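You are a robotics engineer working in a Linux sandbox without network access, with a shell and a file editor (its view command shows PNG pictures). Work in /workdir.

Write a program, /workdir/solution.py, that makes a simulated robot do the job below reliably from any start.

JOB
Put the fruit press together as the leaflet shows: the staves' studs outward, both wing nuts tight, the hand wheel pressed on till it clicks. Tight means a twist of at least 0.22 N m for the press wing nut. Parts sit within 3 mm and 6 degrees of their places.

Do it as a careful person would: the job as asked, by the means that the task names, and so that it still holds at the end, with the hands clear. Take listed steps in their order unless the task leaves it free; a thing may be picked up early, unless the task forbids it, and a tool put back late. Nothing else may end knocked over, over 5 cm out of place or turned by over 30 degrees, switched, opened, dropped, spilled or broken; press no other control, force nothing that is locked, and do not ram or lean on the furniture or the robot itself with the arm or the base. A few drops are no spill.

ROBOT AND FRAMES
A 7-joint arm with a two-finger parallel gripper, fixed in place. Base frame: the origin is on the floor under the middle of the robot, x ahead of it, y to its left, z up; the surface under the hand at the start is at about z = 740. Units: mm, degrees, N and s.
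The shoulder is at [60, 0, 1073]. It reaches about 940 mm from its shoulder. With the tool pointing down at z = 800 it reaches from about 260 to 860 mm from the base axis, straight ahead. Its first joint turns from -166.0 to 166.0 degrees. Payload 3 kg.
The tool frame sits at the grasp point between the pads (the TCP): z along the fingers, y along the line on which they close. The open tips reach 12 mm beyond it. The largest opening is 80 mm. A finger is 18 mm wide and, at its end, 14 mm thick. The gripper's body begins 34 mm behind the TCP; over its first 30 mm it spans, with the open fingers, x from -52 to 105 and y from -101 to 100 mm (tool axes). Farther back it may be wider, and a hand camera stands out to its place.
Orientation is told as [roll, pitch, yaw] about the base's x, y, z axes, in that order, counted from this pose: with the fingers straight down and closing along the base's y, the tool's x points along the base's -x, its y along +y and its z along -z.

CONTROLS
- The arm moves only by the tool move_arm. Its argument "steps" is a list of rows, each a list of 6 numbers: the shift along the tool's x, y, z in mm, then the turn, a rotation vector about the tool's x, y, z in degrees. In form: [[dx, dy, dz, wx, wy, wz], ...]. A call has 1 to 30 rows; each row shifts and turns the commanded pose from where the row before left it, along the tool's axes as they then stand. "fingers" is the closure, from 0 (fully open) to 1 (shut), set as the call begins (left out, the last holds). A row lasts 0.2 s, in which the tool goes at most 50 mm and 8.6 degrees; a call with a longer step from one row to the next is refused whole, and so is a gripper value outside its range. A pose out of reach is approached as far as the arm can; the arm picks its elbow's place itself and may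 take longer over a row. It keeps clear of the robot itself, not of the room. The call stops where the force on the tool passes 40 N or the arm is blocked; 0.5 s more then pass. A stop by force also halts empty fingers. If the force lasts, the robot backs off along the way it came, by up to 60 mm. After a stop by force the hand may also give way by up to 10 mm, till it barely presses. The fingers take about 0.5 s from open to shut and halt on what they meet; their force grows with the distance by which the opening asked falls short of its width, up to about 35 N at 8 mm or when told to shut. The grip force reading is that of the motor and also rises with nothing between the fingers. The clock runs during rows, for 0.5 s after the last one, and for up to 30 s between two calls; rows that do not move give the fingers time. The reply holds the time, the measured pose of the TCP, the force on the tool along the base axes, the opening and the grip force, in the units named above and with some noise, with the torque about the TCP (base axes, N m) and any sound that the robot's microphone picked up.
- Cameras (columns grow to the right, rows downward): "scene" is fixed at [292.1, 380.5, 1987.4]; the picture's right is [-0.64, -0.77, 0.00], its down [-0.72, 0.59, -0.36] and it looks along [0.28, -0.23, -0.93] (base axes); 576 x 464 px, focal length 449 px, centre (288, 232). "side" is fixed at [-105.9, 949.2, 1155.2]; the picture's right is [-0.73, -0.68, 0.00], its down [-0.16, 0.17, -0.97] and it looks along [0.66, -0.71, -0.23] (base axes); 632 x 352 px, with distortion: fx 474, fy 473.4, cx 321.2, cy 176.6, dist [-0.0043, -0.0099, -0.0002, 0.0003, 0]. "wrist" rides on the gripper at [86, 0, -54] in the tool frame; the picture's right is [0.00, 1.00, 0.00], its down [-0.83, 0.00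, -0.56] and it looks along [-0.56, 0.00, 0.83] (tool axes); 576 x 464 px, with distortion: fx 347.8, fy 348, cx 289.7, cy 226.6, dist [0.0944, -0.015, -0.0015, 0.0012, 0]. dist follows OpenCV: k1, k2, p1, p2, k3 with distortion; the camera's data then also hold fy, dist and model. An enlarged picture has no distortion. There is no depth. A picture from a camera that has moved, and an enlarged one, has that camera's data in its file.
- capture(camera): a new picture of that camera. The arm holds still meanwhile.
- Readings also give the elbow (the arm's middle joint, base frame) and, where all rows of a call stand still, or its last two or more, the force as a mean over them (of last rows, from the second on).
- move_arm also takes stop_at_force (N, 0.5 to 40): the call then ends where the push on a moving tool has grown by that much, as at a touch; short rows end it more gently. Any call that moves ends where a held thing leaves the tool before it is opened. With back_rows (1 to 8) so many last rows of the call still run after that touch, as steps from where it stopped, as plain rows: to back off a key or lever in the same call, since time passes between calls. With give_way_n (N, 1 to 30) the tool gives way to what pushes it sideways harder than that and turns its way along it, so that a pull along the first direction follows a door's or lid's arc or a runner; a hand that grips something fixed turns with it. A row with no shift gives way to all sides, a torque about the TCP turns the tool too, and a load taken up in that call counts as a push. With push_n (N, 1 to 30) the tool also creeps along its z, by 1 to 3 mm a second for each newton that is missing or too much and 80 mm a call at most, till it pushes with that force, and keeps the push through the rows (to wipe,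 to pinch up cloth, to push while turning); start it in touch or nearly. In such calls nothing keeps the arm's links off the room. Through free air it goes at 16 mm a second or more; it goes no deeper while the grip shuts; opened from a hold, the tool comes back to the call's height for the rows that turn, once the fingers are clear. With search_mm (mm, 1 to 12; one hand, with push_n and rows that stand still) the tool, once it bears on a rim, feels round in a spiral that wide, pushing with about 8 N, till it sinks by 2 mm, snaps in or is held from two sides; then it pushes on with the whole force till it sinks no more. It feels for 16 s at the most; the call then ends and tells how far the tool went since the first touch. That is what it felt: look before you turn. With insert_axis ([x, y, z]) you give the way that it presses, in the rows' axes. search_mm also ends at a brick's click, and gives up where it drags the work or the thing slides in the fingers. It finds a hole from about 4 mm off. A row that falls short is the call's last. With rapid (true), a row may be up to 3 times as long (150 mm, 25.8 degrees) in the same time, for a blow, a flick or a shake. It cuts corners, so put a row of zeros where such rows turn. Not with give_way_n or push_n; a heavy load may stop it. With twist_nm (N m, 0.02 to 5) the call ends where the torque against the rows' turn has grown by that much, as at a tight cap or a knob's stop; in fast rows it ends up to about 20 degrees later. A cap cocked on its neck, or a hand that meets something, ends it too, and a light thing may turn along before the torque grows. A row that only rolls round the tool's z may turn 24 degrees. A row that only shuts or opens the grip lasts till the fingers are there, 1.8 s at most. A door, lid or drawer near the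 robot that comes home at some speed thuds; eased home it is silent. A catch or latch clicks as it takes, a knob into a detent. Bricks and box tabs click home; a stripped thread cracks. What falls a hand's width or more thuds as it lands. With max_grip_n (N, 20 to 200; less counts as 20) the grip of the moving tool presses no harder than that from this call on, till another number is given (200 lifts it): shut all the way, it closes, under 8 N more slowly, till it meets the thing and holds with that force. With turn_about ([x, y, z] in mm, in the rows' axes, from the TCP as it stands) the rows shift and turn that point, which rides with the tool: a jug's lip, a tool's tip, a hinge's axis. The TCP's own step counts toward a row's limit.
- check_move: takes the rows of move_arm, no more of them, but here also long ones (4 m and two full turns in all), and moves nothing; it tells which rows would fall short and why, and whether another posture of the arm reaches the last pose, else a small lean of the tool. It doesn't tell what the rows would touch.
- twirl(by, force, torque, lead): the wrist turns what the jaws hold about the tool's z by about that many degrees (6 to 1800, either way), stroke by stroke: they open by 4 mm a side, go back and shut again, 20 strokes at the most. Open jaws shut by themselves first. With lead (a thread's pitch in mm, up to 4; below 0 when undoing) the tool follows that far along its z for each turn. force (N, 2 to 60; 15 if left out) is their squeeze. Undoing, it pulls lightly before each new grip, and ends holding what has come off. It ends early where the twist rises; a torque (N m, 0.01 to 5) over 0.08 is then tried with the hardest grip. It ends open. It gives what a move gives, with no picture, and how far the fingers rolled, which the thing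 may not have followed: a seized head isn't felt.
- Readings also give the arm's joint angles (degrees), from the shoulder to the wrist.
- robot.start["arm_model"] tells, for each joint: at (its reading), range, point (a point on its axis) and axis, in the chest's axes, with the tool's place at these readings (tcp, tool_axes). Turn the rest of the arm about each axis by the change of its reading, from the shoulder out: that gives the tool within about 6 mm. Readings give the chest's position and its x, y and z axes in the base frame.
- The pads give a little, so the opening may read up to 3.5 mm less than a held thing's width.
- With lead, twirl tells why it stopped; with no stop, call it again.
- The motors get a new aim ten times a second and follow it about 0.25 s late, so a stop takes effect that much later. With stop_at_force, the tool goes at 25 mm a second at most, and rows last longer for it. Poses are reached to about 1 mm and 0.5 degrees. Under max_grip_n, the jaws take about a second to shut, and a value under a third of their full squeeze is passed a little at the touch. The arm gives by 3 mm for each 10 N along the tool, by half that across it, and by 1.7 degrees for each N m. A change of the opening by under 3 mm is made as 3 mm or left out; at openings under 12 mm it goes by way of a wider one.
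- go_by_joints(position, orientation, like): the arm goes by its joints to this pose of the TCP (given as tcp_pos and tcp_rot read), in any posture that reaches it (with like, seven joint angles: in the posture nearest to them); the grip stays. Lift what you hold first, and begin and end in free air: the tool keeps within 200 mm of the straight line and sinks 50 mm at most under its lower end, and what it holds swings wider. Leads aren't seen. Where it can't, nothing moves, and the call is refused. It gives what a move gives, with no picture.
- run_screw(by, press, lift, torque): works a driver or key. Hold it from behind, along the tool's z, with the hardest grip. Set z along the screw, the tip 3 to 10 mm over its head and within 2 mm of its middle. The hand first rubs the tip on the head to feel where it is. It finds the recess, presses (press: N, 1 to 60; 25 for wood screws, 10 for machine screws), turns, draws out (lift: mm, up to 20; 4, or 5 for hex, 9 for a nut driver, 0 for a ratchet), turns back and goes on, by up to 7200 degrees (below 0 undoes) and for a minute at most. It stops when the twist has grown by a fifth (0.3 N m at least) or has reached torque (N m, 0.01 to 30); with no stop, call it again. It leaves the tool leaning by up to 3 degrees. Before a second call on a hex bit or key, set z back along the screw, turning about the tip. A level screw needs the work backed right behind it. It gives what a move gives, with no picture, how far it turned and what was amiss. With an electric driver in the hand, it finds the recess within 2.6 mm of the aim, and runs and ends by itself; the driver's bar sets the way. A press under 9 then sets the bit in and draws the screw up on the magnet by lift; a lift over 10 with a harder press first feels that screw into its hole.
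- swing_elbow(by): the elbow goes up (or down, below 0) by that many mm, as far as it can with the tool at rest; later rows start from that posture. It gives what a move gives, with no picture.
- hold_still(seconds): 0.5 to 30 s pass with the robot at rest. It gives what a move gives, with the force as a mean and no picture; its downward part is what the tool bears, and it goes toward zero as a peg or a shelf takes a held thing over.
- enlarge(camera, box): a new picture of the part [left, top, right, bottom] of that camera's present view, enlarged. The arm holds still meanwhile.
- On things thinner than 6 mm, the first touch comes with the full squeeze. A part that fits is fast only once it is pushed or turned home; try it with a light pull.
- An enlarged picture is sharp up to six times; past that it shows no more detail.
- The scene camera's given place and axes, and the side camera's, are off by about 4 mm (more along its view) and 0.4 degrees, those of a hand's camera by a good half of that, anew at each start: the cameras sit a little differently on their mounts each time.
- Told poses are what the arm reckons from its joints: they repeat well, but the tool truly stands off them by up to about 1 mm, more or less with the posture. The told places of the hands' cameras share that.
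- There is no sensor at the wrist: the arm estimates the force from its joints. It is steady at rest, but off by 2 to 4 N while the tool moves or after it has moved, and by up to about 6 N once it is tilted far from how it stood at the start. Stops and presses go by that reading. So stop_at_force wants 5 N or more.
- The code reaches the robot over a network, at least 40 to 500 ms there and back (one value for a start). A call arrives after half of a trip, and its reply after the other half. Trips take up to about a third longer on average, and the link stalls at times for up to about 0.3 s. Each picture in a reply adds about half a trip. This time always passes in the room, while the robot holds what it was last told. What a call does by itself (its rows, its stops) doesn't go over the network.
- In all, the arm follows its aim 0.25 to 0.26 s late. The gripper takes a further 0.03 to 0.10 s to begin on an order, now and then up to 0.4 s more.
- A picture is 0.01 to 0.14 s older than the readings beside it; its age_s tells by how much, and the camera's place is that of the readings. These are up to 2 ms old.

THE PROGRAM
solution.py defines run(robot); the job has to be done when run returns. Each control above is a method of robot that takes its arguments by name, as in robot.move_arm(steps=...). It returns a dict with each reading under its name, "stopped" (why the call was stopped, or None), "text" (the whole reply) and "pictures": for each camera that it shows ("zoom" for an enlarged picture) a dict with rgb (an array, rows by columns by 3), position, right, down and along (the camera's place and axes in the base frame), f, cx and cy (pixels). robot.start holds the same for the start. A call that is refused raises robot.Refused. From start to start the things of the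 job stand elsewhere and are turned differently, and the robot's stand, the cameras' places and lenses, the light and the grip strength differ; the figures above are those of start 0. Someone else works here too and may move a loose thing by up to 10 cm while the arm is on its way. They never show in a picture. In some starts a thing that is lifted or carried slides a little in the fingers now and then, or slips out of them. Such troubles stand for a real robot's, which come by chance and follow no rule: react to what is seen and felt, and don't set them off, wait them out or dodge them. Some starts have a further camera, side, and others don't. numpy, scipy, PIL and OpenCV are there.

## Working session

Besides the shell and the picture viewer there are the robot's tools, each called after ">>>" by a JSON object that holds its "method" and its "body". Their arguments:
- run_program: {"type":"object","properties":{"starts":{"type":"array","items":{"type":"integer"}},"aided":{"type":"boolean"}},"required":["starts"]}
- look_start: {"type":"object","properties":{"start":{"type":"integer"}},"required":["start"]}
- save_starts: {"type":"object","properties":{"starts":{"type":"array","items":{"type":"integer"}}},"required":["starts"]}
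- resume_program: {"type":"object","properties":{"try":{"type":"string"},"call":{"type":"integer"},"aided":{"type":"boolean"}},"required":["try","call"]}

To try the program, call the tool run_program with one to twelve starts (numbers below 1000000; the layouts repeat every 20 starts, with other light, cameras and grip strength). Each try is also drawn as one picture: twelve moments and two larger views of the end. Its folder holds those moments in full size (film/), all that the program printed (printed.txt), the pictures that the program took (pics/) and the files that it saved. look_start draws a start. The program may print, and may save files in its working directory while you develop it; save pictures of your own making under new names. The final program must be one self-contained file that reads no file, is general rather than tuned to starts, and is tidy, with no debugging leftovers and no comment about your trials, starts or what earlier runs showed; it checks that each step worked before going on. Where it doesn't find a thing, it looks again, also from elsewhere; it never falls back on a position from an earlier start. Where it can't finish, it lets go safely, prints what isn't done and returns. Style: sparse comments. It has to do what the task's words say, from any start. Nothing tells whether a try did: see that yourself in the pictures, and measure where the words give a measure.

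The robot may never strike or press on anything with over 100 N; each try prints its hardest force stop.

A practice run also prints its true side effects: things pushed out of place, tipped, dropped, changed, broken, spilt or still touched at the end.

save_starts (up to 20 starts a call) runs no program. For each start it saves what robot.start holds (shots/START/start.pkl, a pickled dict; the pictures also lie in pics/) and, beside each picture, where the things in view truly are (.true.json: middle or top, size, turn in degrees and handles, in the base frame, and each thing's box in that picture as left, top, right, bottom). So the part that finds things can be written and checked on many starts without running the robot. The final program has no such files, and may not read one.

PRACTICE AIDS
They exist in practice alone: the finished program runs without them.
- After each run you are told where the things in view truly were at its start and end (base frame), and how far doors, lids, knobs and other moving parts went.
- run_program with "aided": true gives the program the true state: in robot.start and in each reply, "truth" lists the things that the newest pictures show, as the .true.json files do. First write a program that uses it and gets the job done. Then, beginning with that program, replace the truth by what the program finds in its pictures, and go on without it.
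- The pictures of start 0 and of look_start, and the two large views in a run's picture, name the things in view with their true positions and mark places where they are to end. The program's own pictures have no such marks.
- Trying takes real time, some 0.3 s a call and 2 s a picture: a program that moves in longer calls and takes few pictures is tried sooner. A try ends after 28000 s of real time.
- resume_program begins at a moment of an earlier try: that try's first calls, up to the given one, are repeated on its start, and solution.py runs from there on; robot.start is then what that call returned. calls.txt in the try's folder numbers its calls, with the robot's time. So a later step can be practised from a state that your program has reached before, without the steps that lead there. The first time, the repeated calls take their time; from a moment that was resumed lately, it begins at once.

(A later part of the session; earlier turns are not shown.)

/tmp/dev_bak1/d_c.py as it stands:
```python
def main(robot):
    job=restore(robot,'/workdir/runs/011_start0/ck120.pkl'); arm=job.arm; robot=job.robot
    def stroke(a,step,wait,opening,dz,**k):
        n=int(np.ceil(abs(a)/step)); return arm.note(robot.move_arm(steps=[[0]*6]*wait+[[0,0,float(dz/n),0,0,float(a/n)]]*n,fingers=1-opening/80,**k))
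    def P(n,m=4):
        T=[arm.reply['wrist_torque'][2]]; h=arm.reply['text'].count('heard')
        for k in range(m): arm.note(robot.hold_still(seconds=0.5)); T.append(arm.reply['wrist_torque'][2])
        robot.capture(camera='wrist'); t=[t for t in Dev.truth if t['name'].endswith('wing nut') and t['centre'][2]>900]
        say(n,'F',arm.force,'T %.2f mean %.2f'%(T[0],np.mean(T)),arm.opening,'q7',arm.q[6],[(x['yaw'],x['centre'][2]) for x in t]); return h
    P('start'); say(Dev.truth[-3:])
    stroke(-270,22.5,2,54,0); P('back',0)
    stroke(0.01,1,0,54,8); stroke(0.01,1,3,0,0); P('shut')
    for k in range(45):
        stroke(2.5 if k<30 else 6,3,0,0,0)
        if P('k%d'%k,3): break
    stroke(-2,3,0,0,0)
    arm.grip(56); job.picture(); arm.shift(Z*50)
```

View /workdir/start0/pics/000_scene.png

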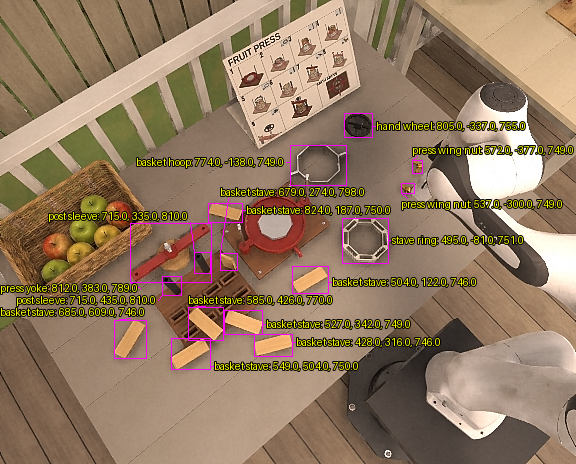

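```bash
cd /workdir; cat dev/lg.sh; ls runs | tail -20; cat dev/d_c.py | head -40; N=70 W=190 dev/lg.sh 022_start7 440 560
```

```text
#!/bin/bash
# lg.sh RUN from to [pattern]: log lines between two call numbers
awk -v a=$2 -v b=$3 '{c=substr($2,2)+0; if(c>=a&&c<=b)print}' /workdir/runs/$1/log.txt | grep -v "home\|CHECKP\|orient\|TEXT move_arm stops so far: [0-9]*, the hardest at [0-9]* N$" | grep "${4:-.}" | tr -s ' ' | cut -c1-${W:-190} | head -${N:-45}
010_start0
011_start0
012_start0
013_start0
014_start0
015_start0
016_start0
017_start0
018_start0
019_start0
020_start0
021_start0
022_start0
022_start1
022_start3
022_start4
022_start6
022_start7
023_start0
024_start0
def main(robot):
    job=restore(robot,'/workdir/runs/010_start0/ck22.pkl'); arm=job.arm; robot=job.robot
    thing=job.world.all(ring)[0]; out=toward(22.5)
    def truth():
        robot.capture(camera='wrist'); return [t for t in Dev.truth if t['name'].endswith('ring')][0]
    for rep in range(4):
      for depth,lean in ((12.5,0),(12.5,10),(4,0)):
        job.planner.grips[ring]=pinches(RING,16.85,out,Z,[57.2*out+Z*depth],[lean],8,True)
        try:
            if arm.width is None and job.held: job.recover(); thing=job.world.all(ring)[0]; job.inspect(thing)
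            thing.failed=[]
            if not job.take(thing,job.planner.takes(thing)[0]): continue
            z0=arm.pose[2,3]
            arm.shift(Z*25,15); arm.shift(Z*140,35); arm.shift(Z*-140,35); t=truth()
            say('RESULT',depth,lean,'slid',751+arm.pose[2,3]-z0-t['centre'][2],t['tilt'],arm.opening)
            job.lower(z0,10,5); job.let_go(); thing.T=flat(*thing.T[:2,3],740,heading(thing.T[:,0]))
        except Slip: say('RESULT',depth,lean,'slipped at',arm.pose[2,3]-z0)
693 c440 p89 seated yoke 0.67 [ 0.4 -0.7 -1.1] 0.20
693 c440 p89 truth yoke err [-0.4 -0.1 1.8] tilt 0.1/0 yaw -0.1
693 c440 p89 STEP wing nut 1
696 c443 p90 refit wing nut 0.63 [0.3 0.9 0.3] 0.27
696 c443 p90 truth wing nut err [-0.2 -0.5 0. ] tilt 89.9/90 yaw 179.8
696 c443 p90 MOVE wing nut [ 534.8 -155.5 749. ] cost 9.2 w 43 G [ 0. 9.2 16.3] [ 0. -0.9 -0.4] z [-0.3 0.3 -0.9] -> [ 554.8 -185.3 743.4] [ 0. -0.4 0.9]
700 c446 p91 refit wing nut 0.79 [-0. -0.5 1.1] 0.49
700 c446 p91 truth wing nut err [-1.3 0.6 -0. ] tilt 90.1/90 yaw 179.9
704 c448 p91 down [-0.1 -0.2 0. ] [-3.5 -1. -0.3] False
705 c449 p91 gripped 42.50 43 42.00 [-3.6 -0.6 0. ]
711 c453 p92 in hand wing nut 0.69 [ 1.4 -0.3 -1.9] [ 0.1 -0.2 0.1]
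711 c453 p92 truth wing nut err [ 0.1 -1.6 1.7] tilt 21.9/22 yaw -179.9
714 c455 p92 lower 2.87 [0.2 1. 0.3] True
718 c459 p93 refit wing nut 0.79 [-0.1 0.9 0.3] 0.32
718 c459 p93 truth wing nut err [ 0.1 -1.2 0.4] tilt 0.2/0 yaw 179.8
718 c459 p93 MOVE wing nut [ 555.1 -184.2 752.4] cost 4.8 w 43 G [ 0. 0. 25.5] [ 0. 0. -1.] z [ 0. -0. -1.] -> [690.5 -13.1 942.2] [0. 0. 1.]
722 c462 p94 refit wing nut 0.83 [-0.1 0.6 0.8] 0.31
722 c462 p94 truth wing nut err [0.1 0. 0.4] tilt 0.2/0 yaw 179.8
725 c464 p94 down [-0.2 -0.3 0.1] [-0.5 -0.5 1. ] False
727 c465 p94 gripped 42.70 43 41.60 [-0.4 -0.5 0.9]
734 c470 p95 in hand wing nut 0.74 [ 0.5 -0.2 -1.5] [0.2 0.3 0.2]
734 c470 p95 truth wing nut err [ 0.7 -2. 2. ] tilt 0.3/0 yaw 179.7
734 c470 p95 target yoke 0.46 [ 0.6 -0.5 -0.3] [-0. -0. -0.1]
738 c474 p95 lower 8.07 [-0.6 -1.6 0.6] True
739 c476 p96 in hand wing nut 0.76 [ 0. -0. -0.1] [ 0. -0.8 0. ]
739 c476 p96 truth wing nut err [ 0.5 -1.3 1.3] tilt 1.2/1 yaw 179.8
739 c476 p96 target yoke 0.44 [ 0.4 -0.4 -0.3] [-0. -0. -0.1]
743 c480 p96 lower 0.98 [-4.4 3.1 2.9] False
743 c480 p96 IN wing nut [-0.4 0.2 -0.3]
818 c505 p96 TEXT move_arm stopped in row 13: the held thing left the tool; the commanded pose is now the measured one
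818 c505 p96 twist 10 101.90 [0.05, 0.03, 0.07] [-0.2 0.8 0.5]
823 c507 p96 again False 135.40 [0.07, 0.16, 1.83] [ 1.5 -0.7 -0.3]
825 c508 p96 TEXT move_arm stopped in row 3: the held thing left the tool; the commanded pose is now the measured one
831 c510 p96 TEXT move_arm stops so far: 1, the hardest at 41 N / stopped in row 13: the force on the tool passed its limit at 41 N (the readings are from after the stop); the commanded pose
831 c510 p96 twist 11 99.40 [0.07, 0.02, 0.17] [-6.1 -0.8 -0.3]
832 c511 p96 TEXT move_arm stops so far: 1, the hardest at 41 N / stopped in row 1: the held thing left the tool; the commanded pose is now the measured one
834 c512 p96 TEXT move_arm stops so far: 2, the hardest at 41 N / stopped in row 3: the force on the tool passed its limit at 41 N (the readings are from after the stop); the commanded pose 
834 c512 p96 again False 100.80 [-0.11, 0.06, 0.24] [-4.4 5. 0.3]
836 c514 p96 TEXT move_arm stops so far: 3, the hardest at 56 N / stopped in row 2: the force on the tool passed its limit at 56 N (the readings are from after the stop); the commanded pose 
838 c516 p96 TEXT move_arm stops so far: 4, the hardest at 56 N / stopped in row 2: the force on the tool passed its limit at 55 N (the readings are from after the stop); the commanded pose 
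839 c517 p96 TEXT move_arm stops so far: 5, the hardest at 56 N / stopped in row 3: the force on the tool passed its limit at 42 N (the readings are from after the stop); the commanded pose 
839 c517 p96 twist 13 102.70 [-0.18, 0.03, 0.36] [-8.2 5. 1.8]
840 c518 p96 TEXT move_arm stops so far: 6, the hardest at 56 N / stopped in row 2: the force on the tool passed its limit at 44 N (the readings are from after the stop); the commanded pose 
841 c519 p96 TEXT move_arm stops so far: 7, the hardest at 56 N / stopped in row 3: the force on the tool passed its limit at 44 N (the readings are from after the stop); the commanded pose 
841 c519 p96 again False 102.70 [0.16, -0.05, 0.22] [-11.2 5. 2.1]
842 c520 p96 TEXT move_arm stops so far: 8, the hardest at 56 N / stopped in row 2: the force on the tool passed its limit at 45 N (the readings are from after the stop); the commanded pose 
843 c521 p96 TEXT move_arm stops so far: 9, the hardest at 56 N / stopped in row 2: the force on the tool passed its limit at 50 N (the readings are from after the stop); the commanded pose 
844 c522 p96 TEXT move_arm stops so far: 10, the hardest at 56 N / stopped in row 2: the force on the tool passed its limit at 40 N (the readings are from after the stop); the commanded pose
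844 c522 p96 twist 14 103.60 [-0.15, 0.2, 0.13] [-5. 3.4 1.9]
845 c523 p96 TEXT move_arm stops so far: 11, the hardest at 56 N / stopped in row 2: the force on the tool passed its limit at 42 N (the readings are from after the stop); the commanded pose
846 c524 p96 TEXT move_arm stops so far: 12, the hardest at 56 N / stopped in row 2: the force on the tool passed its limit at 52 N (the readings are from after the stop); the commanded pose
846 c524 p96 again False 104.30 [0.07, 0.19, 0.15] [-7.8 3.7 2.7]
847 c525 p96 TEXT move_arm stops so far: 13, the hardest at 56 N / stopped in row 2: the force on the tool passed its limit at 46 N (the readings are from after the stop); the commanded pose
848 c526 p96 TEXT move_arm stops so far: 14, the hardest at 57 N / stopped in row 2: the force on the tool passed its limit at 57 N (the readings are from after the stop); the commanded pose
851 c528 p96 TEXT move_arm stops so far: 15, the hardest at 57 N / stopped in row 2: the force on the tool passed its limit at 55 N (the readings are from after the stop); the commanded pose
852 c529 p96 TEXT move_arm stops so far: 16, the hardest at 57 N / stopped in row 2: the force on the tool passed its limit at 46 N (the readings are from after the stop); the commanded pose
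852 c529 p96 twist 16 102.60 [-0.05, 0.28, 0.33] [-7.5 4.7 2.9]
853 c530 p96 TEXT move_arm stops so far: 17, the hardest at 57 N / stopped in row 2: the force on the tool passed its limit at 42 N (the readings are from after the stop); the commanded pose
854 c531 p96 TEXT move_arm stops so far: 18, the hardest at 57 N / stopped in row 3: the force on the tool passed its limit at 43 N (the readings are from after the stop); the commanded pose
854 c531 p96 again False 102.70 [-0.22, 0.05, 0.29] [-7.9 7.1 2. ]
855 c532 p96 TEXT move_arm stops so far: 19, the hardest at 57 N / stopped in row 2: the force on the tool passed its limit at 46 N (the readings are from after the stop); the commanded pose
856 c533 p96 TEXT move_arm stops so far: 20, the hardest at 57 N / stopped in row 2: the force on the tool passed its limit at 50 N (the readings are from after the stop); the commanded pose
857 c534 p96 TEXT move_arm stops so far: 21, the hardest at 57 N / stopped in row 3: the force on the tool passed its limit at 43 N (the readings are from after the stop); the commanded pose
857 c534 p96 twist 17 103.90 [-0.2, 0.02, 0.17] [-8.5 4.9 3.2]
858 c535 p96 TEXT move_arm stops so far: 22, the hardest at 57 N / stopped in row 2: the force on the tool passed its limit at 44 N (the readings are from after the stop); the commanded pose
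859 c536 p96 TEXT move_arm stops so far: 23, the hardest at 57 N / stopped in row 2: the force on the tool passed its limit at 45 N (the readings are from after the stop); the commanded pose
859 c536 p96 again False 104.40 [-0.01, -0.02, 0.24] [-9.2 3.7 2.8]
860 c537 p96 TEXT move_arm stops so far: 24, the hardest at 57 N / stopped in row 2: the force on the tool passed its limit at 45 N (the readings are from after the stop); the commanded pose
861 c538 p96 TEXT move_arm stops so far: 25, the hardest at 57 N / stopped in row 2: the force on the tool passed its limit at 51 N (the readings are from after the stop); the commanded pose
862 c539 p96 TEXT move_arm stops so far: 26, the hardest at 57 N / stopped in row 5: the force on the tool passed its limit at 40 N (the readings are from after the stop); the commanded pose
```

```bash
cd /workdir; cat dev/util.py; cat dev/pp.py dev/pp2.py; cat /tmp/o.py; ls /tmp/*.pkl /tmp/*.py
```

```text
import numpy as np, cv2, pickle, json, glob, os
from PIL import Image
def sheet(ims,out,cols=3,scale=1.0,labels=None):
    ims=[np.clip(np.asarray(i),0,255).astype(np.uint8) for i in ims]
    ims=[cv2.resize(i if i.ndim==3 else np.dstack([i]*3),None,fx=scale,fy=scale,interpolation=cv2.INTER_AREA if scale<1 else cv2.INTER_CUBIC) for i in ims]
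    h=max(i.shape[0] for i in ims);w=max(i.shape[1] for i in ims)
    W=np.zeros((h*((len(ims)+cols-1)//cols),w*cols,3),np.uint8)
    for k,i in enumerate(ims):
        i=i.copy()
        if labels is not None: cv2.putText(i,str(labels[k]),(4,16),0,.5,(0,255,255),1,cv2.LINE_AA)
        W[h*(k//cols):h*(k//cols)+i.shape[0],w*(k%cols):w*(k%cols)+i.shape[1]]=i
    Image.fromarray(W).save(out)
def loadpic(png):
    d=json.load(open(png[:-4]+'.json')); d['rgb']=np.array(Image.open(png).convert('RGB')); return d
import sys; sys.path.insert(0,'/workdir/dev')
from util import *
run=sys.argv[1]; fs=sorted(f for f in glob.glob(f'/workdir/runs/{run}/pics/*.png') if not os.path.basename(f).startswith('000'))
fs.sort(key=lambda f:int(os.path.basename(f).split('_')[0]))
idx=[int(a) for a in sys.argv[2].split(',')]; sc=float(sys.argv[3]) if len(sys.argv)>3 else 0.7
sheet([np.array(Image.open(fs[i-1 if i>0 else i]).convert('RGB')) for i in idx],'/tmp/a.png',min(len(idx),int(sys.argv[4]) if len(sys.argv)>4 else 3),sc,[f'p{i}' for i in idx])
import sys; sys.path.insert(0,'/workdir/dev')
from lib import *
ims=[]
for a in sys.argv[2:]:
    run,ids=a.split(':'); P=run_pics(run)
    for i in ids.split(','):
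        im=cv2.resize(P[int(i)-1]['rgb'],None,fx=float(sys.argv[1]),fy=float(sys.argv[1]),interpolation=cv2.INTER_AREA); im=cv2.resize(im,(int(576*float(sys.argv[1])),int(464*float(sys.argv[1]))))
        cv2.putText(im,run[-7:]+' '+i,(3,14),0,0.5,(255,255,0),1); ims.append(im)
n=int(1300//ims[0].shape[1])
while len(ims)%n: ims.append(ims[0]*0)
cv2.imwrite('/tmp/a.png',np.vstack([np.hstack(ims[i:i+n]) for i in range(0,len(ims),n)])[...,::-1])
import sys,re
for run in sys.argv[1:]:
    L=open(f'/workdir/runs/{run}/log.txt').read().splitlines(); out=[]
    for i,l in enumerate(L):
        if ' orient ' in l:
            t=next((m for m in L[i+1:i+3] if 'truth stave' in m),None)
            if not t: continue
            m=re.search(r'tilt ([\d.]+)/(\d+) yaw (\S+)',t); a,b,y=map(float,m.groups())
            bad=abs(y)>60 or abs(a-b)>60
            out.append('%s%s:%s%s'%('**' if bad else '',l.split()[2],'S' if b<30 else 'U' if b>150 else 'L',' %s y%d t%d/%d'%(l.split('orient')[1].replace(' ',''),y,a,b) if bad else ''))
    print(run,' '.join(out))
/tmp/F.pkl
/tmp/o.py
/tmp/pp2.py
/tmp/t.py
/tmp/t2.py
/tmp/t3.py
/tmp/t4.py
/tmp/t5.py
/tmp/t6.py
/tmp/t7.py
/tmp/worlds.pkl
/tmp/worlds2.pkl
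```

```bash
cd /workdir; cat dev/d_a.py | head -70; echo ------; cat dev/d_b.py | head -90; for r in 018 019 020 021; do echo == $r; grep -i "twist\|again\|RESULT" runs/${r}_start0/log.txt | cut -c1-200 | head -12; done
```

```text
def main(robot):
    job=Job(Proxy(robot)); job.survey()
    for t in job.world.things: say(t.kind.name,t.centre)
    checkpoint(job)
    base=job.world.all(press)[0]
    holder=job.insert(ring, job.on_press(TRAY, range(0, 360, 45)), 10.4, base)
    for angle in (22.5,-22.5):
        job.insert(stave, [job.base @ flat(0, 0, TRAY + 2, angle - 90) @ pose(Y * SLOT_RADIUS)], 20, holder)
------
def main(robot):
    job=restore(robot,'/workdir/runs/011_start0/ck120.pkl'); arm=job.arm; robot=job.robot
    base=job.world.all(press)[0]
    for t in job.world.things:
        if t.placed: t.T=moved(t.T,Z*2.3)
    goals=job.on_press(POST_TOP,range(0,360,15),POSTS[0])
    while True:
        try: move=job.fetch(nut,goals,6); break
        except Slip: job.recover()
    thing=job.held
    tool=job.aim_at(move.goal,base,None)
    arm.home_in(moved(tool,Z*1),job.in_hand[:3,3])
    def P(n): say(n,arm.pose[:3,3]-tool[:3,3],'F',arm.force,'T %.3f'%arm.reply['wrist_torque'][2],arm.opening,'q7',arm.q[6],bool(arm.reply['stopped']))
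    arm.shift(Z*-18,1.5,stop_at_force=5); P('touch')
    T0=arm.pose; level=job.base[2,3]+192.7+15.5+12
    def stroke(a,step,wait,opening,dz,**k):
        n=int(np.ceil(abs(a)/step)); return arm.note(robot.move_arm(steps=[[0]*6]*wait+[[0,0,float(dz/n),0,0,float(a/n)]]*n,fingers=1-opening/80,**k))
    arm.width=None
    first=float(np.clip(100-arm.q[6],0,180)); stroke(first,22.5,0,0,1.0); P('first %d'%first)
    for k in range(20):
        stroke(-180,22.5,2,54,0); arm.shift(Z*(level-arm.pose[2,3])) if abs(level-arm.pose[2,3])>1 else 0
        ok=stroke(180,22.5 if k<8 else 7,3,0,0.6,twist_nm=0.4); P('turn %d'%k)
        if not ok: break
    arm.note(robot.hold_still(seconds=0.6)); P('still'); R0=arm.pose
    for k in range(6): arm.note(robot.hold_still(seconds=0.5)); P('still')
    stroke(-3,3,0,0,0); P('ease')
    stroke(0.01,0.01,3,54,0); P('open'); stroke(-180,22.5,0,54,0) if arm.q[6]>0 else None; P('back'); stroke(0.01,0.01,3,0,0); P('shut'); R0=arm.pose
    for k in range(30):
        stroke(2 if k<12 else 5,2.5,0,0,0); P('a=%.1f'%rotvec(R0[:3,:3].T@arm.pose[:3,:3])[2])
        if 'heard' in arm.reply['text'] and k>3: break
    arm.grip(56); job.picture(); arm.shift(Z*50)
== 018
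    ok=stroke(180,22.5 if k<6 else 6.5,3,0,0.6,twist_nm=0.2); P('turn')
== 019
== 020
== 021
```

```bash
cd /workdir; for r in 016 017 018 019 020 021; do echo == $r; cat runs/${r}_start0/log.txt | cut -c1-170 | tail -22 | tr -s ' '; done 2>/dev/null | tail -90
```

```text
342 c171 p9 turn [ 0.8 -0.4 -16.4] F [ 0.3 0.3 -1.3] T 0.120 42.70 q7 94.40 False
350 c174 p9 turn [ 0.9 0.1 -14.7] F [-0.8 0.3 -1.7] T 0.060 42.70 q7 94.60 False
353 c175 p9 EXC Traceback (most recent call last):
 File "solution.py", line 1500, in run
 try: main(robot)
 ~~~~^^^^^^^
 File "solution.py", line 1526, in main
 ok=stroke(180,22.5 if k<6 else 6.5,3,0,0.6,twist_nm=0.2); P('turn')
 File "solution.py", line 1521, in stroke
 n=int(np.ceil(abs(a)/step)); return arm.note(robot.move_arm(steps=[[0]*6]*wait+[[0,0,float(dz/n),0,0,float(a/n)]]*n,fingers=1-opening/80,**k))
 ~~~~~~~~~~~~~~^^^^^^^^^^^^^^^^^^^^^^^^^^^^^^^^^^^^^^^^^^^^^^^^^^^^^^^^^^^^^^^^^^^^^^^^^^^^^^^^^^
 File "solution.py", line 1485, in g
 d=f(**k); Dev.calls+=1; Dev.clock=d.get('clock',Dev.clock)
 ~~~~~~~~~~~~^^
Refused: the rows must be a list of 1 to 30 entries

353 c175 p9 END 285.28
== 019
354 c183 p9 a=19.9 [ 0.9 0.3 -15.6] F [-1.6 2.3 0.7] T 0.120 42.70 q7 -132.90 False
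355 c184 p9 a=21.9 [ 0.9 0.3 -15.6] F [-3. 2.1 -0.3] T 0.040 42.70 q7 -131.00 False
356 c185 p9 a=23.7 [ 0.9 0.3 -15.6] F [-2.5 2.1 -1.4] T 0.030 42.70 q7 -129.10 False
357 c186 p9 a=28.8 [ 0.9 0.3 -15.6] F [-2.7 1.6 -1.2] T 0.090 42.70 q7 -124.20 False
358 c187 p9 a=34.0 [ 0.9 0.3 -15.6] F [-3.6 0.6 -0.9] T 0.040 42.70 q7 -119.50 False
359 c188 p9 a=38.9 [ 0.9 0.3 -15.6] F [-1.3 -0.6 -0.2] T 0.200 42.70 q7 -114.70 False
360 c189 p9 a=43.9 [ 0.9 0.4 -15.7] F [-1. 1.2 -2.3] T 0.160 42.70 q7 -109.90 False
361 c190 p9 a=48.8 [ 0.8 0.4 -15.7] F [-1.4 0.1 -2.7] T 0.150 42.70 q7 -105.10 False
362 c191 p9 a=53.8 [ 0.9 0.4 -15.7] F [-3.2 0.3 -2.4] T 0.070 42.70 q7 -100.50 False
364 c192 p9 a=58.9 [ 0.9 0.4 -15.7] F [-3.1 2.2 -1.7] T 0.080 42.70 q7 -95.70 False
365 c193 p9 a=63.9 [ 0.9 0.4 -15.7] F [-2.8 1.1 -2.5] T -0.030 42.70 q7 -90.90 False
366 c194 p9 a=68.9 [ 0.9 0.4 -15.7] F [-1.5 0.2 -2.3] T 0.040 42.70 q7 -86.10 False
367 c195 p9 a=73.9 [ 0.9 0.4 -15.7] F [-3.8 0. -1.3] T -0.050 42.70 q7 -81.10 False
368 c196 p9 a=79.0 [ 0.9 0.4 -15.8] F [-1.7 -0.4 -2.9] T 0.110 42.70 q7 -76.40 False
369 c197 p9 a=84.0 [ 1. 0.4 -15.8] F [-2.1 1.3 -1.3] T 0.140 42.70 q7 -71.60 False
370 c198 p9 a=88.7 [ 1. 0.4 -15.8] F [-4.1 0.9 -2.4] T -0.020 42.70 q7 -67.10 False
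372 c199 p9 a=94.0 [ 1. 0.4 -15.8] F [-3.1 1.9 -1.9] T 0.150 42.70 q7 -61.90 False
374 c200 p9 a=98.9 [ 1. 0.4 -15.8] F [-2.3 2. -4.1] T 0.030 42.50 q7 -57.40 False
375 c201 p9 a=103.8 [ 1. 0.4 -15.7] F [-4.6 1.8 -4.3] T -0.030 42.50 q7 -52.50 False
376 c202 p9 a=108.9 [ 1. 0.4 -15.7] F [-1.1 0. -4.4] T -0.100 42.70 q7 -47.60 False
377 c203 p9 a=114.0 [ 1. 0.3 -15.8] F [-4.5 0.5 -5. ] T 0.060 42.70 q7 -42.70 False
380 c206 p10 END 357.95
== 020
449 c213 p9 a=21.6 [ 0.9 -0.5 -15.1] F [-0.9 1. -2.8] T 0.120 42.20 q7 -56.50 False
450 c214 p9 a=23.6 [ 0.8 -0.5 -15.1] F [-1.9 0.3 -2.9] T 0.120 42.00 q7 -54.60 False
451 c215 p9 a=29.0 [ 0.8 -0.3 -15. ] F [-2.8 0.5 -1.3] T 0.050 41.00 q7 -49.40 False
452 c216 p9 a=34.3 [ -0.1 -2. -13.2] F [-6.1 -3.5 -2.1] T 0.110 3.60 q7 -44.40 False
454 c217 p9 a=39.2 [ -0.2 -2.1 -13.2] F [-6.6 -1.5 -3.1] T 0.050 3.40 q7 -39.90 False
455 c218 p9 a=44.0 [ -0.1 -2.2 -13.3] F [-5.1 -1.7 -1.3] T -0.030 3.40 q7 -35.30 False
456 c219 p9 a=49.2 [ -0.5 -2. -13.3] F [-6.3 -2.4 -2.4] T -0.010 3.40 q7 -30.40 False
458 c220 p9 TEXT move_arm stopped in row 2: the held thing left the tool; the commanded pose is now the measured one
458 c220 p9 a=54.1 [ 1. -0.2 -13.1] F [-0.2 0.7 -2.3] T -0.100 0.00 q7 -25.70 True
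459 c221 p9 a=59.0 [ 0.9 -0.3 -13.2] F [-1.8 -0.1 1.3] T 0.080 0.00 q7 -20.90 False
461 c222 p9 a=64.0 [ 1. -0.4 -13.2] F [-2.9 1.2 1.8] T 0.060 0.00 q7 -16.10 False
462 c223 p9 a=68.9 [ 1.1 -0.4 -13.2] F [-1.6 0.1 1.4] T 0.090 0.00 q7 -11.60 False
463 c224 p9 a=74.2 [ 1.1 -0.6 -13.2] F [-1.2 1.9 0.7] T 0.110 0.00 q7 -6.50 False
464 c225 p9 a=79.2 [ 0.9 -0.5 -13.2] F [-2.4 0.7 1.1] T 0.140 0.00 q7 -1.60 False
465 c226 p9 a=83.8 [ 1.1 -0.7 -13.2] F [-1.3 0.1 3. ] T -0.010 0.00 q7 2.80 False
466 c227 p9 a=89.0 [ 1.2 -0.8 -13.3] F [-2. -2.7 2.4] T -0.070 0.00 q7 7.60 False
467 c228 p9 a=94.3 [ 1.1 -0.7 -13.3] F [-1.4 -2.3 1.7] T 0.070 0.00 q7 12.90 False
469 c229 p9 a=99.2 [ 1. -0.6 -13.3] F [-0.8 -2.7 1.6] T 0.090 0.00 q7 17.60 False
470 c230 p9 a=103.9 [ 1. -0.6 -13.3] F [-1.4 -1.6 1.2] T 0.240 0.00 q7 22.10 False
471 c231 p9 a=108.6 [ 1. -0.4 -13.3] F [-4.8 -1.3 1.8] T 0.280 0.00 q7 26.80 False
472 c232 p9 a=113.5 [ 0.9 -0.4 -13.3] F [-2.1 0.5 -1.3] T 0.300 0.00 q7 31.50 False
475 c235 p10 END 523.43
== 021
566 c259 p28 k24 F [ 5.5 4.1 -0.3] T 1.03 mean 0.78 17.00 q7 -106.40 [(-37.0, 945.0)]
571 c264 p29 k25 F [ 5.1 3.2 -0.6] T 1.20 mean 0.91 17.00 q7 -103.90 [(-39.0, 945.0)]
576 c269 p30 k26 F [3.2 1.9 0.4] T 1.14 mean 0.88 17.00 q7 -101.40 [(-42.0, 945.0)]
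581 c274 p31 k27 F [ 4.8 1.3 -0.9] T 1.19 mean 0.89 17.00 q7 -99.10 [(-44.0, 945.0)]
586 c279 p32 k28 F [1.9 2.4 1.5] T 1.23 mean 0.98 17.30 q7 -96.80 [(-46.0, 945.0)]
591 c284 p33 k29 F [ 5.1 2.9 -0.9] T 1.50 mean 1.11 17.30 q7 -94.50 [(-49.0, 945.0)]
596 c289 p34 k30 F [ 3.1 1. -1.4] T 1.73 mean 1.33 18.20 q7 -89.10 [(-52.0, 945.0)]
601 c294 p35 k31 F [0.7 2.9 1.9] T 1.75 mean 1.23 19.40 q7 -83.70 [(-56.0, 945.0)]
607 c299 p36 k32 F [0. 3.4 0.8] T 1.86 mean 1.23 20.60 q7 -77.60 [(-60.0, 945.0)]
612 c304 p37 k33 F [ 1.4 4.7 -1.9] T 1.95 mean 1.34 21.60 q7 -72.00 [(-65.0, 945.0)]
617 c309 p38 k34 F [1.5 5. 1.1] T 2.07 mean 1.40 22.10 q7 -66.40 [(-70.0, 945.0)]
622 c314 p39 k35 F [1.6 4.7 1.1] T 2.31 mean 1.55 23.00 q7 -60.60 [(-74.0, 945.0)]
628 c319 p40 k36 F [0.5 3.3 1.1] T 2.31 mean 1.65 23.80 q7 -55.00 [(-79.0, 945.0)]
633 c324 p41 k37 F [ 2.9 4.7 -0.3] T 2.39 mean 1.75 24.50 q7 -49.40 [(-84.0, 945.0)]
638 c329 p42 k38 F [2.4 5.1 0. ] T 2.96 mean 2.04 25.20 q7 -43.60 [(-89.0, 945.0)]
644 c334 p43 k39 F [ 2.2 7. -0.9] T 2.92 mean 1.78 25.70 q7 -38.10 [(-95.0, 945.0)]
649 c339 p44 k40 F [ 6.6 5.3 -2.2] T 2.53 mean 1.78 26.20 q7 -32.50 [(-100.0, 945.0)]
654 c344 p45 k41 F [ 9. 6. -0.4] T 2.92 mean 1.95 26.60 q7 -26.80 [(-105.0, 945.0)]
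659 c349 p46 k42 F [ 7.7 5.8 -1.4] T 3.09 mean 2.07 26.90 q7 -20.90 [(-110.0, 945.0)]
665 c354 p47 k43 F [ 7.5 5.6 -1.1] T 3.34 mean 2.15 27.10 q7 -15.50 [(-116.0, 945.0)]
670 c359 p48 k44 F [10.1 5.7 -0.2] T 3.08 mean 2.13 27.40 q7 -9.60 [(-122.0, 945.0)]
674 c363 p49 END 1145.06
```

```bash
cd /workdir; ls -lt /tmp/t*.py; for f in $(ls -t /tmp/t*.py | head -3); do echo "## $f"; cat $f | cut -c1-260; done; ls runs/022_start7 runs/022_start7/pics | head -30; python3 /tmp/o.py 022_start{0,1,4,6,7} | cut -c1-900
```

```text
-rw-r--r-- 1 agent agent  761 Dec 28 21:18 /tmp/t.py
-rw-r--r-- 1 agent agent  518 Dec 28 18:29 /tmp/t7.py
-rw-r--r-- 1 agent agent 1250 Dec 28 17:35 /tmp/t6.py
-rw-r--r-- 1 agent agent  824 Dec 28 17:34 /tmp/t5.py
-rw-r--r-- 1 agent agent 1343 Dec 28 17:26 /tmp/t4.py
-rw-r--r-- 1 agent agent  543 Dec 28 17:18 /tmp/t3.py
-rw-r--r-- 1 agent agent 1107 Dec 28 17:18 /tmp/t2.py
## /tmp/t.py
import sys; sys.path.insert(0,'/workdir/dev')
from lib import *
for run in ['022_start%d'%s for s in (0,1,3,4,6,7)]:
    st=run_start(run); cam=Camera(st); P=run_pics(run); V=[View(cam,80,p) for p in P[:8]]
    cam.table=table_shade([v.rgb for v in V])
    sc,T=search(PRESS,UPRIGHT,V,np.array([660,90,740.]),450,1)[0]
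    T,q=fit(PRESS,T,V,(20,20,0.05,0.05,0.05,10),(9,7,5,4,3,2,1.5,1,1),calibrate=True)
    print(run,'%.2f %.2f'%(sc,q),T[:3,3],rotvec(T[:3,:3]),cam.error[:3,3],rotvec(cam.error[:3,:3]))
    if run[-1]!='3':
        C=[View(cam,80,p) for p in P[8:11]]
        T,q=fit(PRESS,T,V+C,(5,5,0.05,0.05,0.05,2),(3,2,1.5,1,0.7),calibrate=True)
        print('      close     %.2f'%(q),T[:3,3],rotvec(T[:3,:3]),cam.error[:3,3],rotvec(cam.error[:3,:3]))
## /tmp/t7.py
import sys; sys.path.insert(0,'/workdir/dev')
from lib import *
def tm(f):
    t=time.time(); r=f(); return r,'%.1fs'%(time.time()-t)
W,A=offline(0); PL=Planner(W,A); print({k.name:len(v) for k,v in PL.grips.items()})
for th in W.all(nut)+W.all(stave):
    mv=PL.takes(th); m,t=tm(lambda:PL.relay(th,mv)); print(t,th.centre,len(mv),m and (m.cost,m.grip.G[:3,3],m.grip.G[:3,2],m.goal[:3,3],m.goal[:3,2]))
    if not m: m,t=tm(lambda:PL.drag(th,mv)); print('  drag',t,m and (m.cost,m.way_out,m.tool[:3,2],m.tool[:3,3]))
## /tmp/t6.py
import sys; sys.path.insert(0,'/workdir/dev')
from lib import *
G=all_grips()
import lib; lib.all_grips=lambda:G
for s in STARTS:
    W,A=offline(s); PL=Planner(W,A)
    for t in sorted(W.all(stave),key=lambda t:t.centre[2]):
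        pts=apply(t.T,STAVE.cloud)
        for dz in np.arange(0,8,.5):
            p=pts+Z*dz
            if p[:,2].min()>739.8 and not any(within(o.shape.solids,apply(inv(o.T),p),0.7).any() for o in W.around(t.centre,60,t) if o.kind in(rack,press)): break
        t.T=moved(t.T,Z*dz)
    W.things.remove(W.all(ring)[0])
    left=W.all(stave)
    while True:
        good=[t for t in left if PL.takes(t)]
        if not good: break
        for t in good: W.things.remove(t); left.remove(t)
    for t in left:
        o='%d %s r%.0f ang%.0f x%s'%(s,t.centre.round(),norm(t.centre[:2]-(60,0)),wrap(heading(t.T[:,2])-heading(t.centre-(60,0,0)),180),t.T[2,:3])
        allt=list(W.things)
        for other in W.around(t.centre,200,t):
            W.things=[x for x in allt if x is not other]
            m=PL.takes(t)
            if m: o+=' -%s:%.1f'%(other.kind.name,m[0].cost)
        W.things=[t]+[x for x in allt if x.kind in(basket,leaflet)]
        o+=' alone:%d'%len(PL.takes(t))
        W.things=allt
        print(o)
runs/022_start7:
calls.txt
ck128.pkl
ck163.pkl
ck212.pkl
ck260.pkl
ck309.pkl
ck359.pkl
ck380.pkl
ck39.pkl
ck401.pkl
ck421.pkl
ck440.pkl
ck59.pkl
ck94.pkl
film
film.png
log.txt
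pics
printed.txt
solution.py

runs/022_start7/pics:
000_scene.json
000_scene.png
000_side.json
000_side.png
000_wrist.json
000_wrist.png
002_wrist.json
022_start0 p32:S p33:S p36:L p37:L p42:L p43:L p44:L p45:L
022_start1 p16:S p17:S p23:L p24:L p26:S p29:L p30:L **p32:S [0.80.80.50.5] y-179 t0/0 **p33:S [0.90.80.70.6] y180 t0/0 p39:L p40:L p42:S p45:L **p46:L [0.70.70.50.5] y-179 t94/86 **p47:L [0.70.60.50.5] y-179 t94/86 **p49:U [0.80.80.70.6] y0 t0/180 **p50:U [0.80.70.60.6] y0 t0/180 p56:L p57:L p59:L p60:L p62:S p65:L p66:L p67:L p68:L p69:L p70:L **p71:L [0.50.40.30.3] y-179 t89/91 p73:L p75:L p76:L p81:L p82:L p84:L p85:L p88:L p89:L **p91:S [0.90.70.60.5] y180 t0/0 **p92:S [0.90.80.70.5] y-179 t0/0 **p98:L [0.50.50.40.3] y-179 t89/91 p100:L p101:L p105:L p106:L **p108:S [0.90.80.70.6] y-179 t0/0 **p109:S [0.90.70.70.5] y-179 t1/0 p117:S p118:S p121:L p122:L p124:S
022_start4 p16:S p17:S p20:L **p21:L [0.80.80.60.6] y-179 t93/86 **p22:L [0.70.70.60.5] y-179 t94/86 p27:L p28:L p31:L **p32:L [0.70.70.50.5] y180 t94/86 **p33:L [0.70.70.50.5] y179 t94/86 p35:U p36:L p37:L p39:L **p40:L [0.70.60.50.4] y-179 t99/81 **p41:L [0.60.60.40.4] y-179 t97/81 p46:L p47:L p49:S p52:L p53:L p55:S p58:U p59:L p60:L **p62:S [0.80.70.70.6] y-179 t0/0 **p63:S [0.90.70.70.5] y-179 t0/0 **p66:U [0.80.80.70.6] y179 t0/180 p67:U p68:U p72:L p73:L **p75:S [0.80.80.70.6] y179 t0/0 **p76:S [0.80.80.70.5] y179 t0/0 p82:L p86:L p87:L **p88:L [0.70.60.60.5] y-178 t82/98 p89:L p93:L p99:L p100:L p102:S
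022_start6 p16:S p17:S p19:S p21:S p23:S p25:S p27:S p29:S p31:S p33:S p35:S p37:S p39:S p41:S p43:S p45:S p47:S
022_start7 **p16:S [0.90.70.70.6] y179 t0/0 **p17:S [0.90.80.70.6] y179 t0/0 p20:L p21:L p23:S p26:L p27:L p29:S p32:L p33:L p35:S p38:L p39:L p41:L p42:L p44:S p47:L p48:L p50:L p51:L p53:S p56:L p57:L p59:L p60:L p62:S p65:L p66:L p68:L p69:L p71:S
```

```bash
cd /workdir; ls runs/022_start7/pics | sed -n '7,20p'; ls runs/022_start7/pics | grep -c true; cat runs/022_start7/pics/$(ls runs/022_start7/pics | grep zoom.json | head -1) | cut -c1-600; echo; python3 - <<'E'
import json
d=json.load(open('/workdir/shots/0/pics/000_scene.true.json'))
print(type(d)); 
t=d['things'] if isinstance(d,dict) else d
for x in t[:30]: print(json.dumps(x)[:330])
E
N=40 W=170 dev/lg.sh 022_start7 39 75
```

```text
002_wrist.json
002_wrist.png
004_wrist.json
004_wrist.png
007_wrist.json
007_wrist.png
009_wrist.json
009_wrist.png
012_wrist.json
012_wrist.png
014_wrist.json
014_wrist.png
016_wrist.json
016_wrist.png
0
{"position": [429.4, 18.7, 1015.4], "right": [-1.0, 0.0011, -0.0004], "down": [0.0011, 1.0, 0.0049], "along": [0.0005, 0.0049, -1.0], "f": 626.9, "cx": 289.6, "cy": 230.1, "age_s": 0.025}

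<class 'dict'>
{"name": "stave ring", "centre": [495.0, -81.0, 751.0], "size": [142.0, 142.0, 22.0], "yaw": 162.0, "tilt": 0, "foot_top_z": [740.0, 762.0], "box": [342, 218, 388, 263]}
{"name": "basket stave", "centre": [549.0, 504.0, 750.0], "size": [36.0, 14.0, 100.0], "yaw": 173.0, "tilt": 90, "foot_top_z": [743.0, 757.0], "box": [171, 338, 210, 369]}
{"name": "basket stave", "centre": [685.0, 609.0, 746.0], "size": [36.0, 14.0, 100.0], "yaw": -154.0, "tilt": 86, "foot_top_z": [735.0, 756.0], "box": [114, 320, 146, 358]}
{"name": "basket stave", "centre": [585.0, 426.0, 770.0], "size": [36.0, 14.0, 100.0], "yaw": 102.0, "tilt": 90, "foot_top_z": [763.0, 777.0], "box": [188, 307, 223, 340]}
{"name": "basket stave", "centre": [527.0, 342.0, 749.0], "size": [36.0, 14.0, 100.0], "yaw": -59.0, "tilt": 94, "foot_top_z": [738.0, 760.0], "box": [224, 310, 262, 334]}
{"name": "basket stave", "centre": [679.0, 274.0, 798.0], "size": [36.0, 14.0, 100.0], "yaw": 30.0, "tilt": 0, "foot_top_z": [748.0, 848.0], "box": [220, 253, 237, 270]}
{"name": "basket stave", "centre": [824.0, 187.0, 750.0], "size": [36.0, 14.0, 100.0], "yaw": -58.0, "tilt": 82, "foot_top_z": [735.0, 765.0], "box": [208, 203, 242, 222]}
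{"name": "basket stave", "centre": [504.0, 122.0, 746.0], "size": [36.0, 14.0, 100.0], "yaw": 173.0, "tilt": 86, "foot_top_z": [735.0, 756.0], "box": [292, 266, 328, 293]}
{"name": "basket stave", "centre": [428.0, 316.0, 746.0], "size": [36.0, 14.0, 100.0], "yaw": -25.0, "tilt": 86, "foot_top_z": [735.0, 756.0], "box": [254, 334, 292, 356]}
{"name": "basket hoop", "centre": [774.0, -138.0, 749.0], "size": [143.0, 192.0, 18.0], "yaw": 165.0, "tilt": 0, "foot_top_z": [740.0, 758.0], "box": [290, 145, 346, 185]}
{"name": "press yoke", "centre": [812.0, 383.0, 789.0], "size": [252.0, 98.0, 99.0], "yaw": -91.0, "tilt": 0, "foot_top_z": [740.0, 839.0], "box": [130, 223, 211, 282]}
{"name": "post sleeve", "centre": [715.0, 435.0, 810.0], "size": [22.0, 22.0, 125.0], "yaw": -90.0, "tilt": 0, "foot_top_z": [748.0, 873.0], "box": [162, 276, 181, 295]}
{"name": "post sleeve", "centre": [715.0, 335.0, 810.0], "size": [22.0, 22.0, 125.0], "yaw": -90.0, "tilt": 0, "foot_top_z": [748.0, 873.0], "box": [194, 252, 210, 273]}
{"name": "press wing nut", "centre": [572.0, -377.0, 749.0], "size": [44.0, 18.0, 25.0], "yaw": 149.0, "tilt": 90, "foot_top_z": [740.0, 758.0], "box": [412, 160, 422, 173]}
{"name": "press wing nut", "centre": [537.0, -300.0, 749.0], "size": [44.0, 18.0, 25.0], "yaw": 32.0, "tilt": 90, "foot_top_z": [740.0, 758.0], "box": [401, 183, 414, 193]}
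{"name": "hand wheel", "centre": [805.0, -337.0, 755.0], "size": [90.0, 90.0, 30.0], "yaw": 32.0, "tilt": 0, "foot_top_z": [740.0, 770.0], "box": [344, 113, 372, 137]}
80 c39 p15 seated ring 0.79 [ 0.5 -0.3 -0.4] 0.06
80 c39 p15 truth ring err [ 0.3 -1.2 1.8] tilt 0.1/0 yaw 44.9
80 c39 p15 STEP stave 1
85 c42 p16 refit stave 0.74 [-0.4 -0.1 0.9] 0.45
85 c42 p16 truth stave err [ 1.7 -5.7 3.3] tilt 0.2/0 yaw 179.7
85 c42 p16 MOVE stave [560.7 304.3 801.3] cost 2.0 w 9 G [ 3.7 0. 92.9] [ 0.2 0. -1. ] z [-0.1 -0.1 -1. ] -> [743.2 120.6 785.7] [0. 0. 1.]
88 c45 p17 refit stave 0.77 [ 0.1 0.3 -0.5] 0.11
88 c45 p17 truth stave err [ 2. -5.3 2.7] tilt 0.1/0 yaw 179.7
92 c47 p17 down [ 0. -0.1 -0.4] [ 0.1 -2.5 0.5] False
93 c48 p17 gripped 8.10 9 42.00 [ 0. -2.6 0.4]
102 c52 p18 in hand stave 0.84 [-0.7 -0.2 0. ] [-0.2 0. -0.5]
102 c52 p18 truth stave err [ 5.4 -0.2 2.7] tilt 0.6/1 yaw -179.8
102 c52 p18 target ring 0.79 [ 0.4 -0.4 -0. ] [ 0. -0. 0.1]
106 c56 p18 lower 1.49 [-1.2 0. 2.5] False
106 c56 p18 IN stave [ 0.4 -1.4 0.5]
108 c59 p19 seated stave 0.71 [ 0.6 -0.9 -0.1] 0.41
108 c59 p19 truth stave err [4.4 1.5 1.7] tilt 0.1/0 yaw -179.6
108 c59 p19 STEP stave 2
115 c62 p20 refit stave 0.78 [ 0.1 -0.3 1.4] 1.37
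115 c62 p20 truth stave err [ 0.2 -1.5 -0.3] tilt 86.1/86 yaw 0.1
115 c62 p20 MOVE stave [472.2 287.5 745.7] cost 9.5 w 36 G [ 0. -9.4 87. ] [ 0. 0.9 -0.5] z [-0. 0.4 -0.9] -> [461. 87.5 740. ] [0. 0. 1.]
119 c63 p20 go 13 1 True 54.71 [-51.9 9. 47.5 5.1 -41.3 -15.9 27.8] None
122 c66 p21 refit stave 0.51 [0.1 0.3 1.2] 0.48
122 c66 p21 truth stave err [-0.1 1.3 -0.1] tilt 85.9/86 yaw 0.1
126 c68 p21 down [-0.5 0.1 0.3] [-3.4 1.8 1. ] False
127 c69 p21 gripped 35.00 36 42.40 [-3.3 1.8 1.1]
135 c73 p22 in hand stave 0.81 [ 1.1 -0.2 -1.7] [-0.3 0.2 -0.1]
135 c73 p22 truth stave err [-0. -1.2 2. ] tilt 0.5/0 yaw -0.4
137 c75 p22 lower 2.66 [-0.1 -3.3 -0.8] True
```

```bash
cd /workdir; grep -n "passed its limit\|blocked" runs/022_start0/log.txt | head -3 | cut -c1-200; n=$(grep -n "passed its limit" runs/022_start0/log.txt | head -1 | cut -d: -f1); sed -n "$((n-6)),$((n+14))p" runs/022_start0/log.txt | tr -s ' ' | cut -c1-230; head -5 runs/022_start0/calls.txt | cut -c1-300; cat runs/022_start0/printed.txt | tail -5 | cut -c1-300
```

```text
122:286 c159 p45    TEXT move_arm the wrist leant on something, up to 40 N / hardest press of base, trunk or arm so far: 39 N / stops so far: 1 / stopped in row 3: the arm was blocked (hand on somethi
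127:291 c161 p45    TEXT move_arm the wrist leant on something, up to 59 N / hardest press of base, trunk or arm so far: 57 N / stops so far: 2 / stopped in row 3: the arm was blocked (hand on somethi
132:297 c163 p45    TEXT move_arm the wrist leant on something, up to 41 N / hardest press of base, trunk or arm so far: 57 N / stops so far: 3 / stopped in row 3: the arm was blocked (hand on somethi
294 c162 p45 TEXT move_arm hardest press of base, trunk or arm so far: 57 N / stops so far: 2
297 c163 p45 TEXT move_arm the wrist leant on something, up to 41 N / hardest press of base, trunk or arm so far: 57 N / stops so far: 3 / stopped in row 3: the arm was blocked (hand on something outside); the commanded pose is no
297 c163 p45 BLOCKED the arm didn't get there
297 c163 p45 truth stave err [-1. -1.5 -0.4] tilt 86.2/86 yaw -0.5
297 c163 p45 MOVE stave [ 526. -157.5 745.6] cost 7.5 w 36 G [ 0. -9.1 89.9] [ 0. 0.6 -0.8] z [-0.5 -0.5 -0.7] -> [ 534. -156.1 740. ] [0. 0. 1.]
300 c164 p45 TEXT move_arm hardest press of base, trunk or arm so far: 57 N / stops so far: 3
301 c165 p45 TEXT move_arm the wrist leant on something, up to 33 N / hardest press of base, trunk or arm so far: 57 N / stops so far: 4, the hardest at 40 N / stopped in row 3: the force on the tool passed its limit at 40 N (the 
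301 c165 p45 BLOCKED the arm didn't get there
301 c165 p45 truth stave err [-1. -1.5 -0.4] tilt 86.2/86 yaw -0.5
301 c165 p45 MOVE stave [ 526. -157.5 745.6] cost 7.5 w 36 G [ 0. -9.1 89.9] [ 0. 0.6 -0.8] z [-0.5 -0.5 -0.7] -> [ 534. -156.1 740. ] [0. 0. 1.]
304 c166 p45 TEXT move_arm the wrist leant on something, up to 4 N / hardest press of base, trunk or arm so far: 57 N / stops so far: 4, the hardest at 40 N
306 c167 p45 TEXT move_arm the wrist leant on something, up to 40 N / hardest press of base, trunk or arm so far: 57 N / stops so far: 5, the hardest at 40 N / stopped in row 3: the arm was blocked (hand on something outside); the
306 c167 p45 BLOCKED the arm didn't get there
306 c167 p45 truth stave err [-1. -1.5 -0.4] tilt 86.2/86 yaw -0.5
306 c167 p45 MOVE stave [ 526. -157.5 745.6] cost 7.5 w 36 G [ 0. -9.1 89.9] [ 0. 0.6 -0.8] z [-0.5 -0.5 -0.7] -> [ 534. -156.1 740. ] [0. 0. 1.]
309 c168 p45 TEXT move_arm hardest press of base, trunk or arm so far: 57 N / stops so far: 5, the hardest at 40 N
311 c169 p45 TEXT move_arm the wrist leant on something, up to 35 N / hardest press of base, trunk or arm so far: 57 N / stops so far: 6, the hardest at 40 N / stopped in row 3: the force on the tool passed its limit at 40 N (the 
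311 c169 p45 BLOCKED the arm didn't get there
311 c169 p45 truth stave err [-1. -1.5 -0.4] tilt 86.2/86 yaw -0.5
311 c169 p45 MOVE stave [ 526. -157.5 745.6] cost 7.5 w 36 G [ 0. -9.1 89.9] [ 0. 0.6 -0.8] z [-0.5 -0.5 -0.7] -> [ 534. -156.1 740. ] [0. 0. 1.]
314 c170 p45 TEXT move_arm the wrist leant on something, up to 14 N / hardest press of base, trunk or arm so far: 57 N / stops so far: 6, the hardest at 40 N
1 2.9 s go_by_joints
2 3.1 s capture
3 5.1 s go_by_joints
4 5.4 s capture
5 8.0 s go_by_joints
Trying again: the arm didn't get there.
Trying again: the arm didn't get there.
Trying again: the arm didn't get there.
Trying again: the arm didn't get there.
Stopped because the stave doesn't stay in its place. Not done: stave 2, stave 3, stave 4, stave 5, stave 6, stave 7, stave 8, hoop, sleeve 1, sleeve 2, yoke, wing nut 1, wing nut 2, hand wheel.
```

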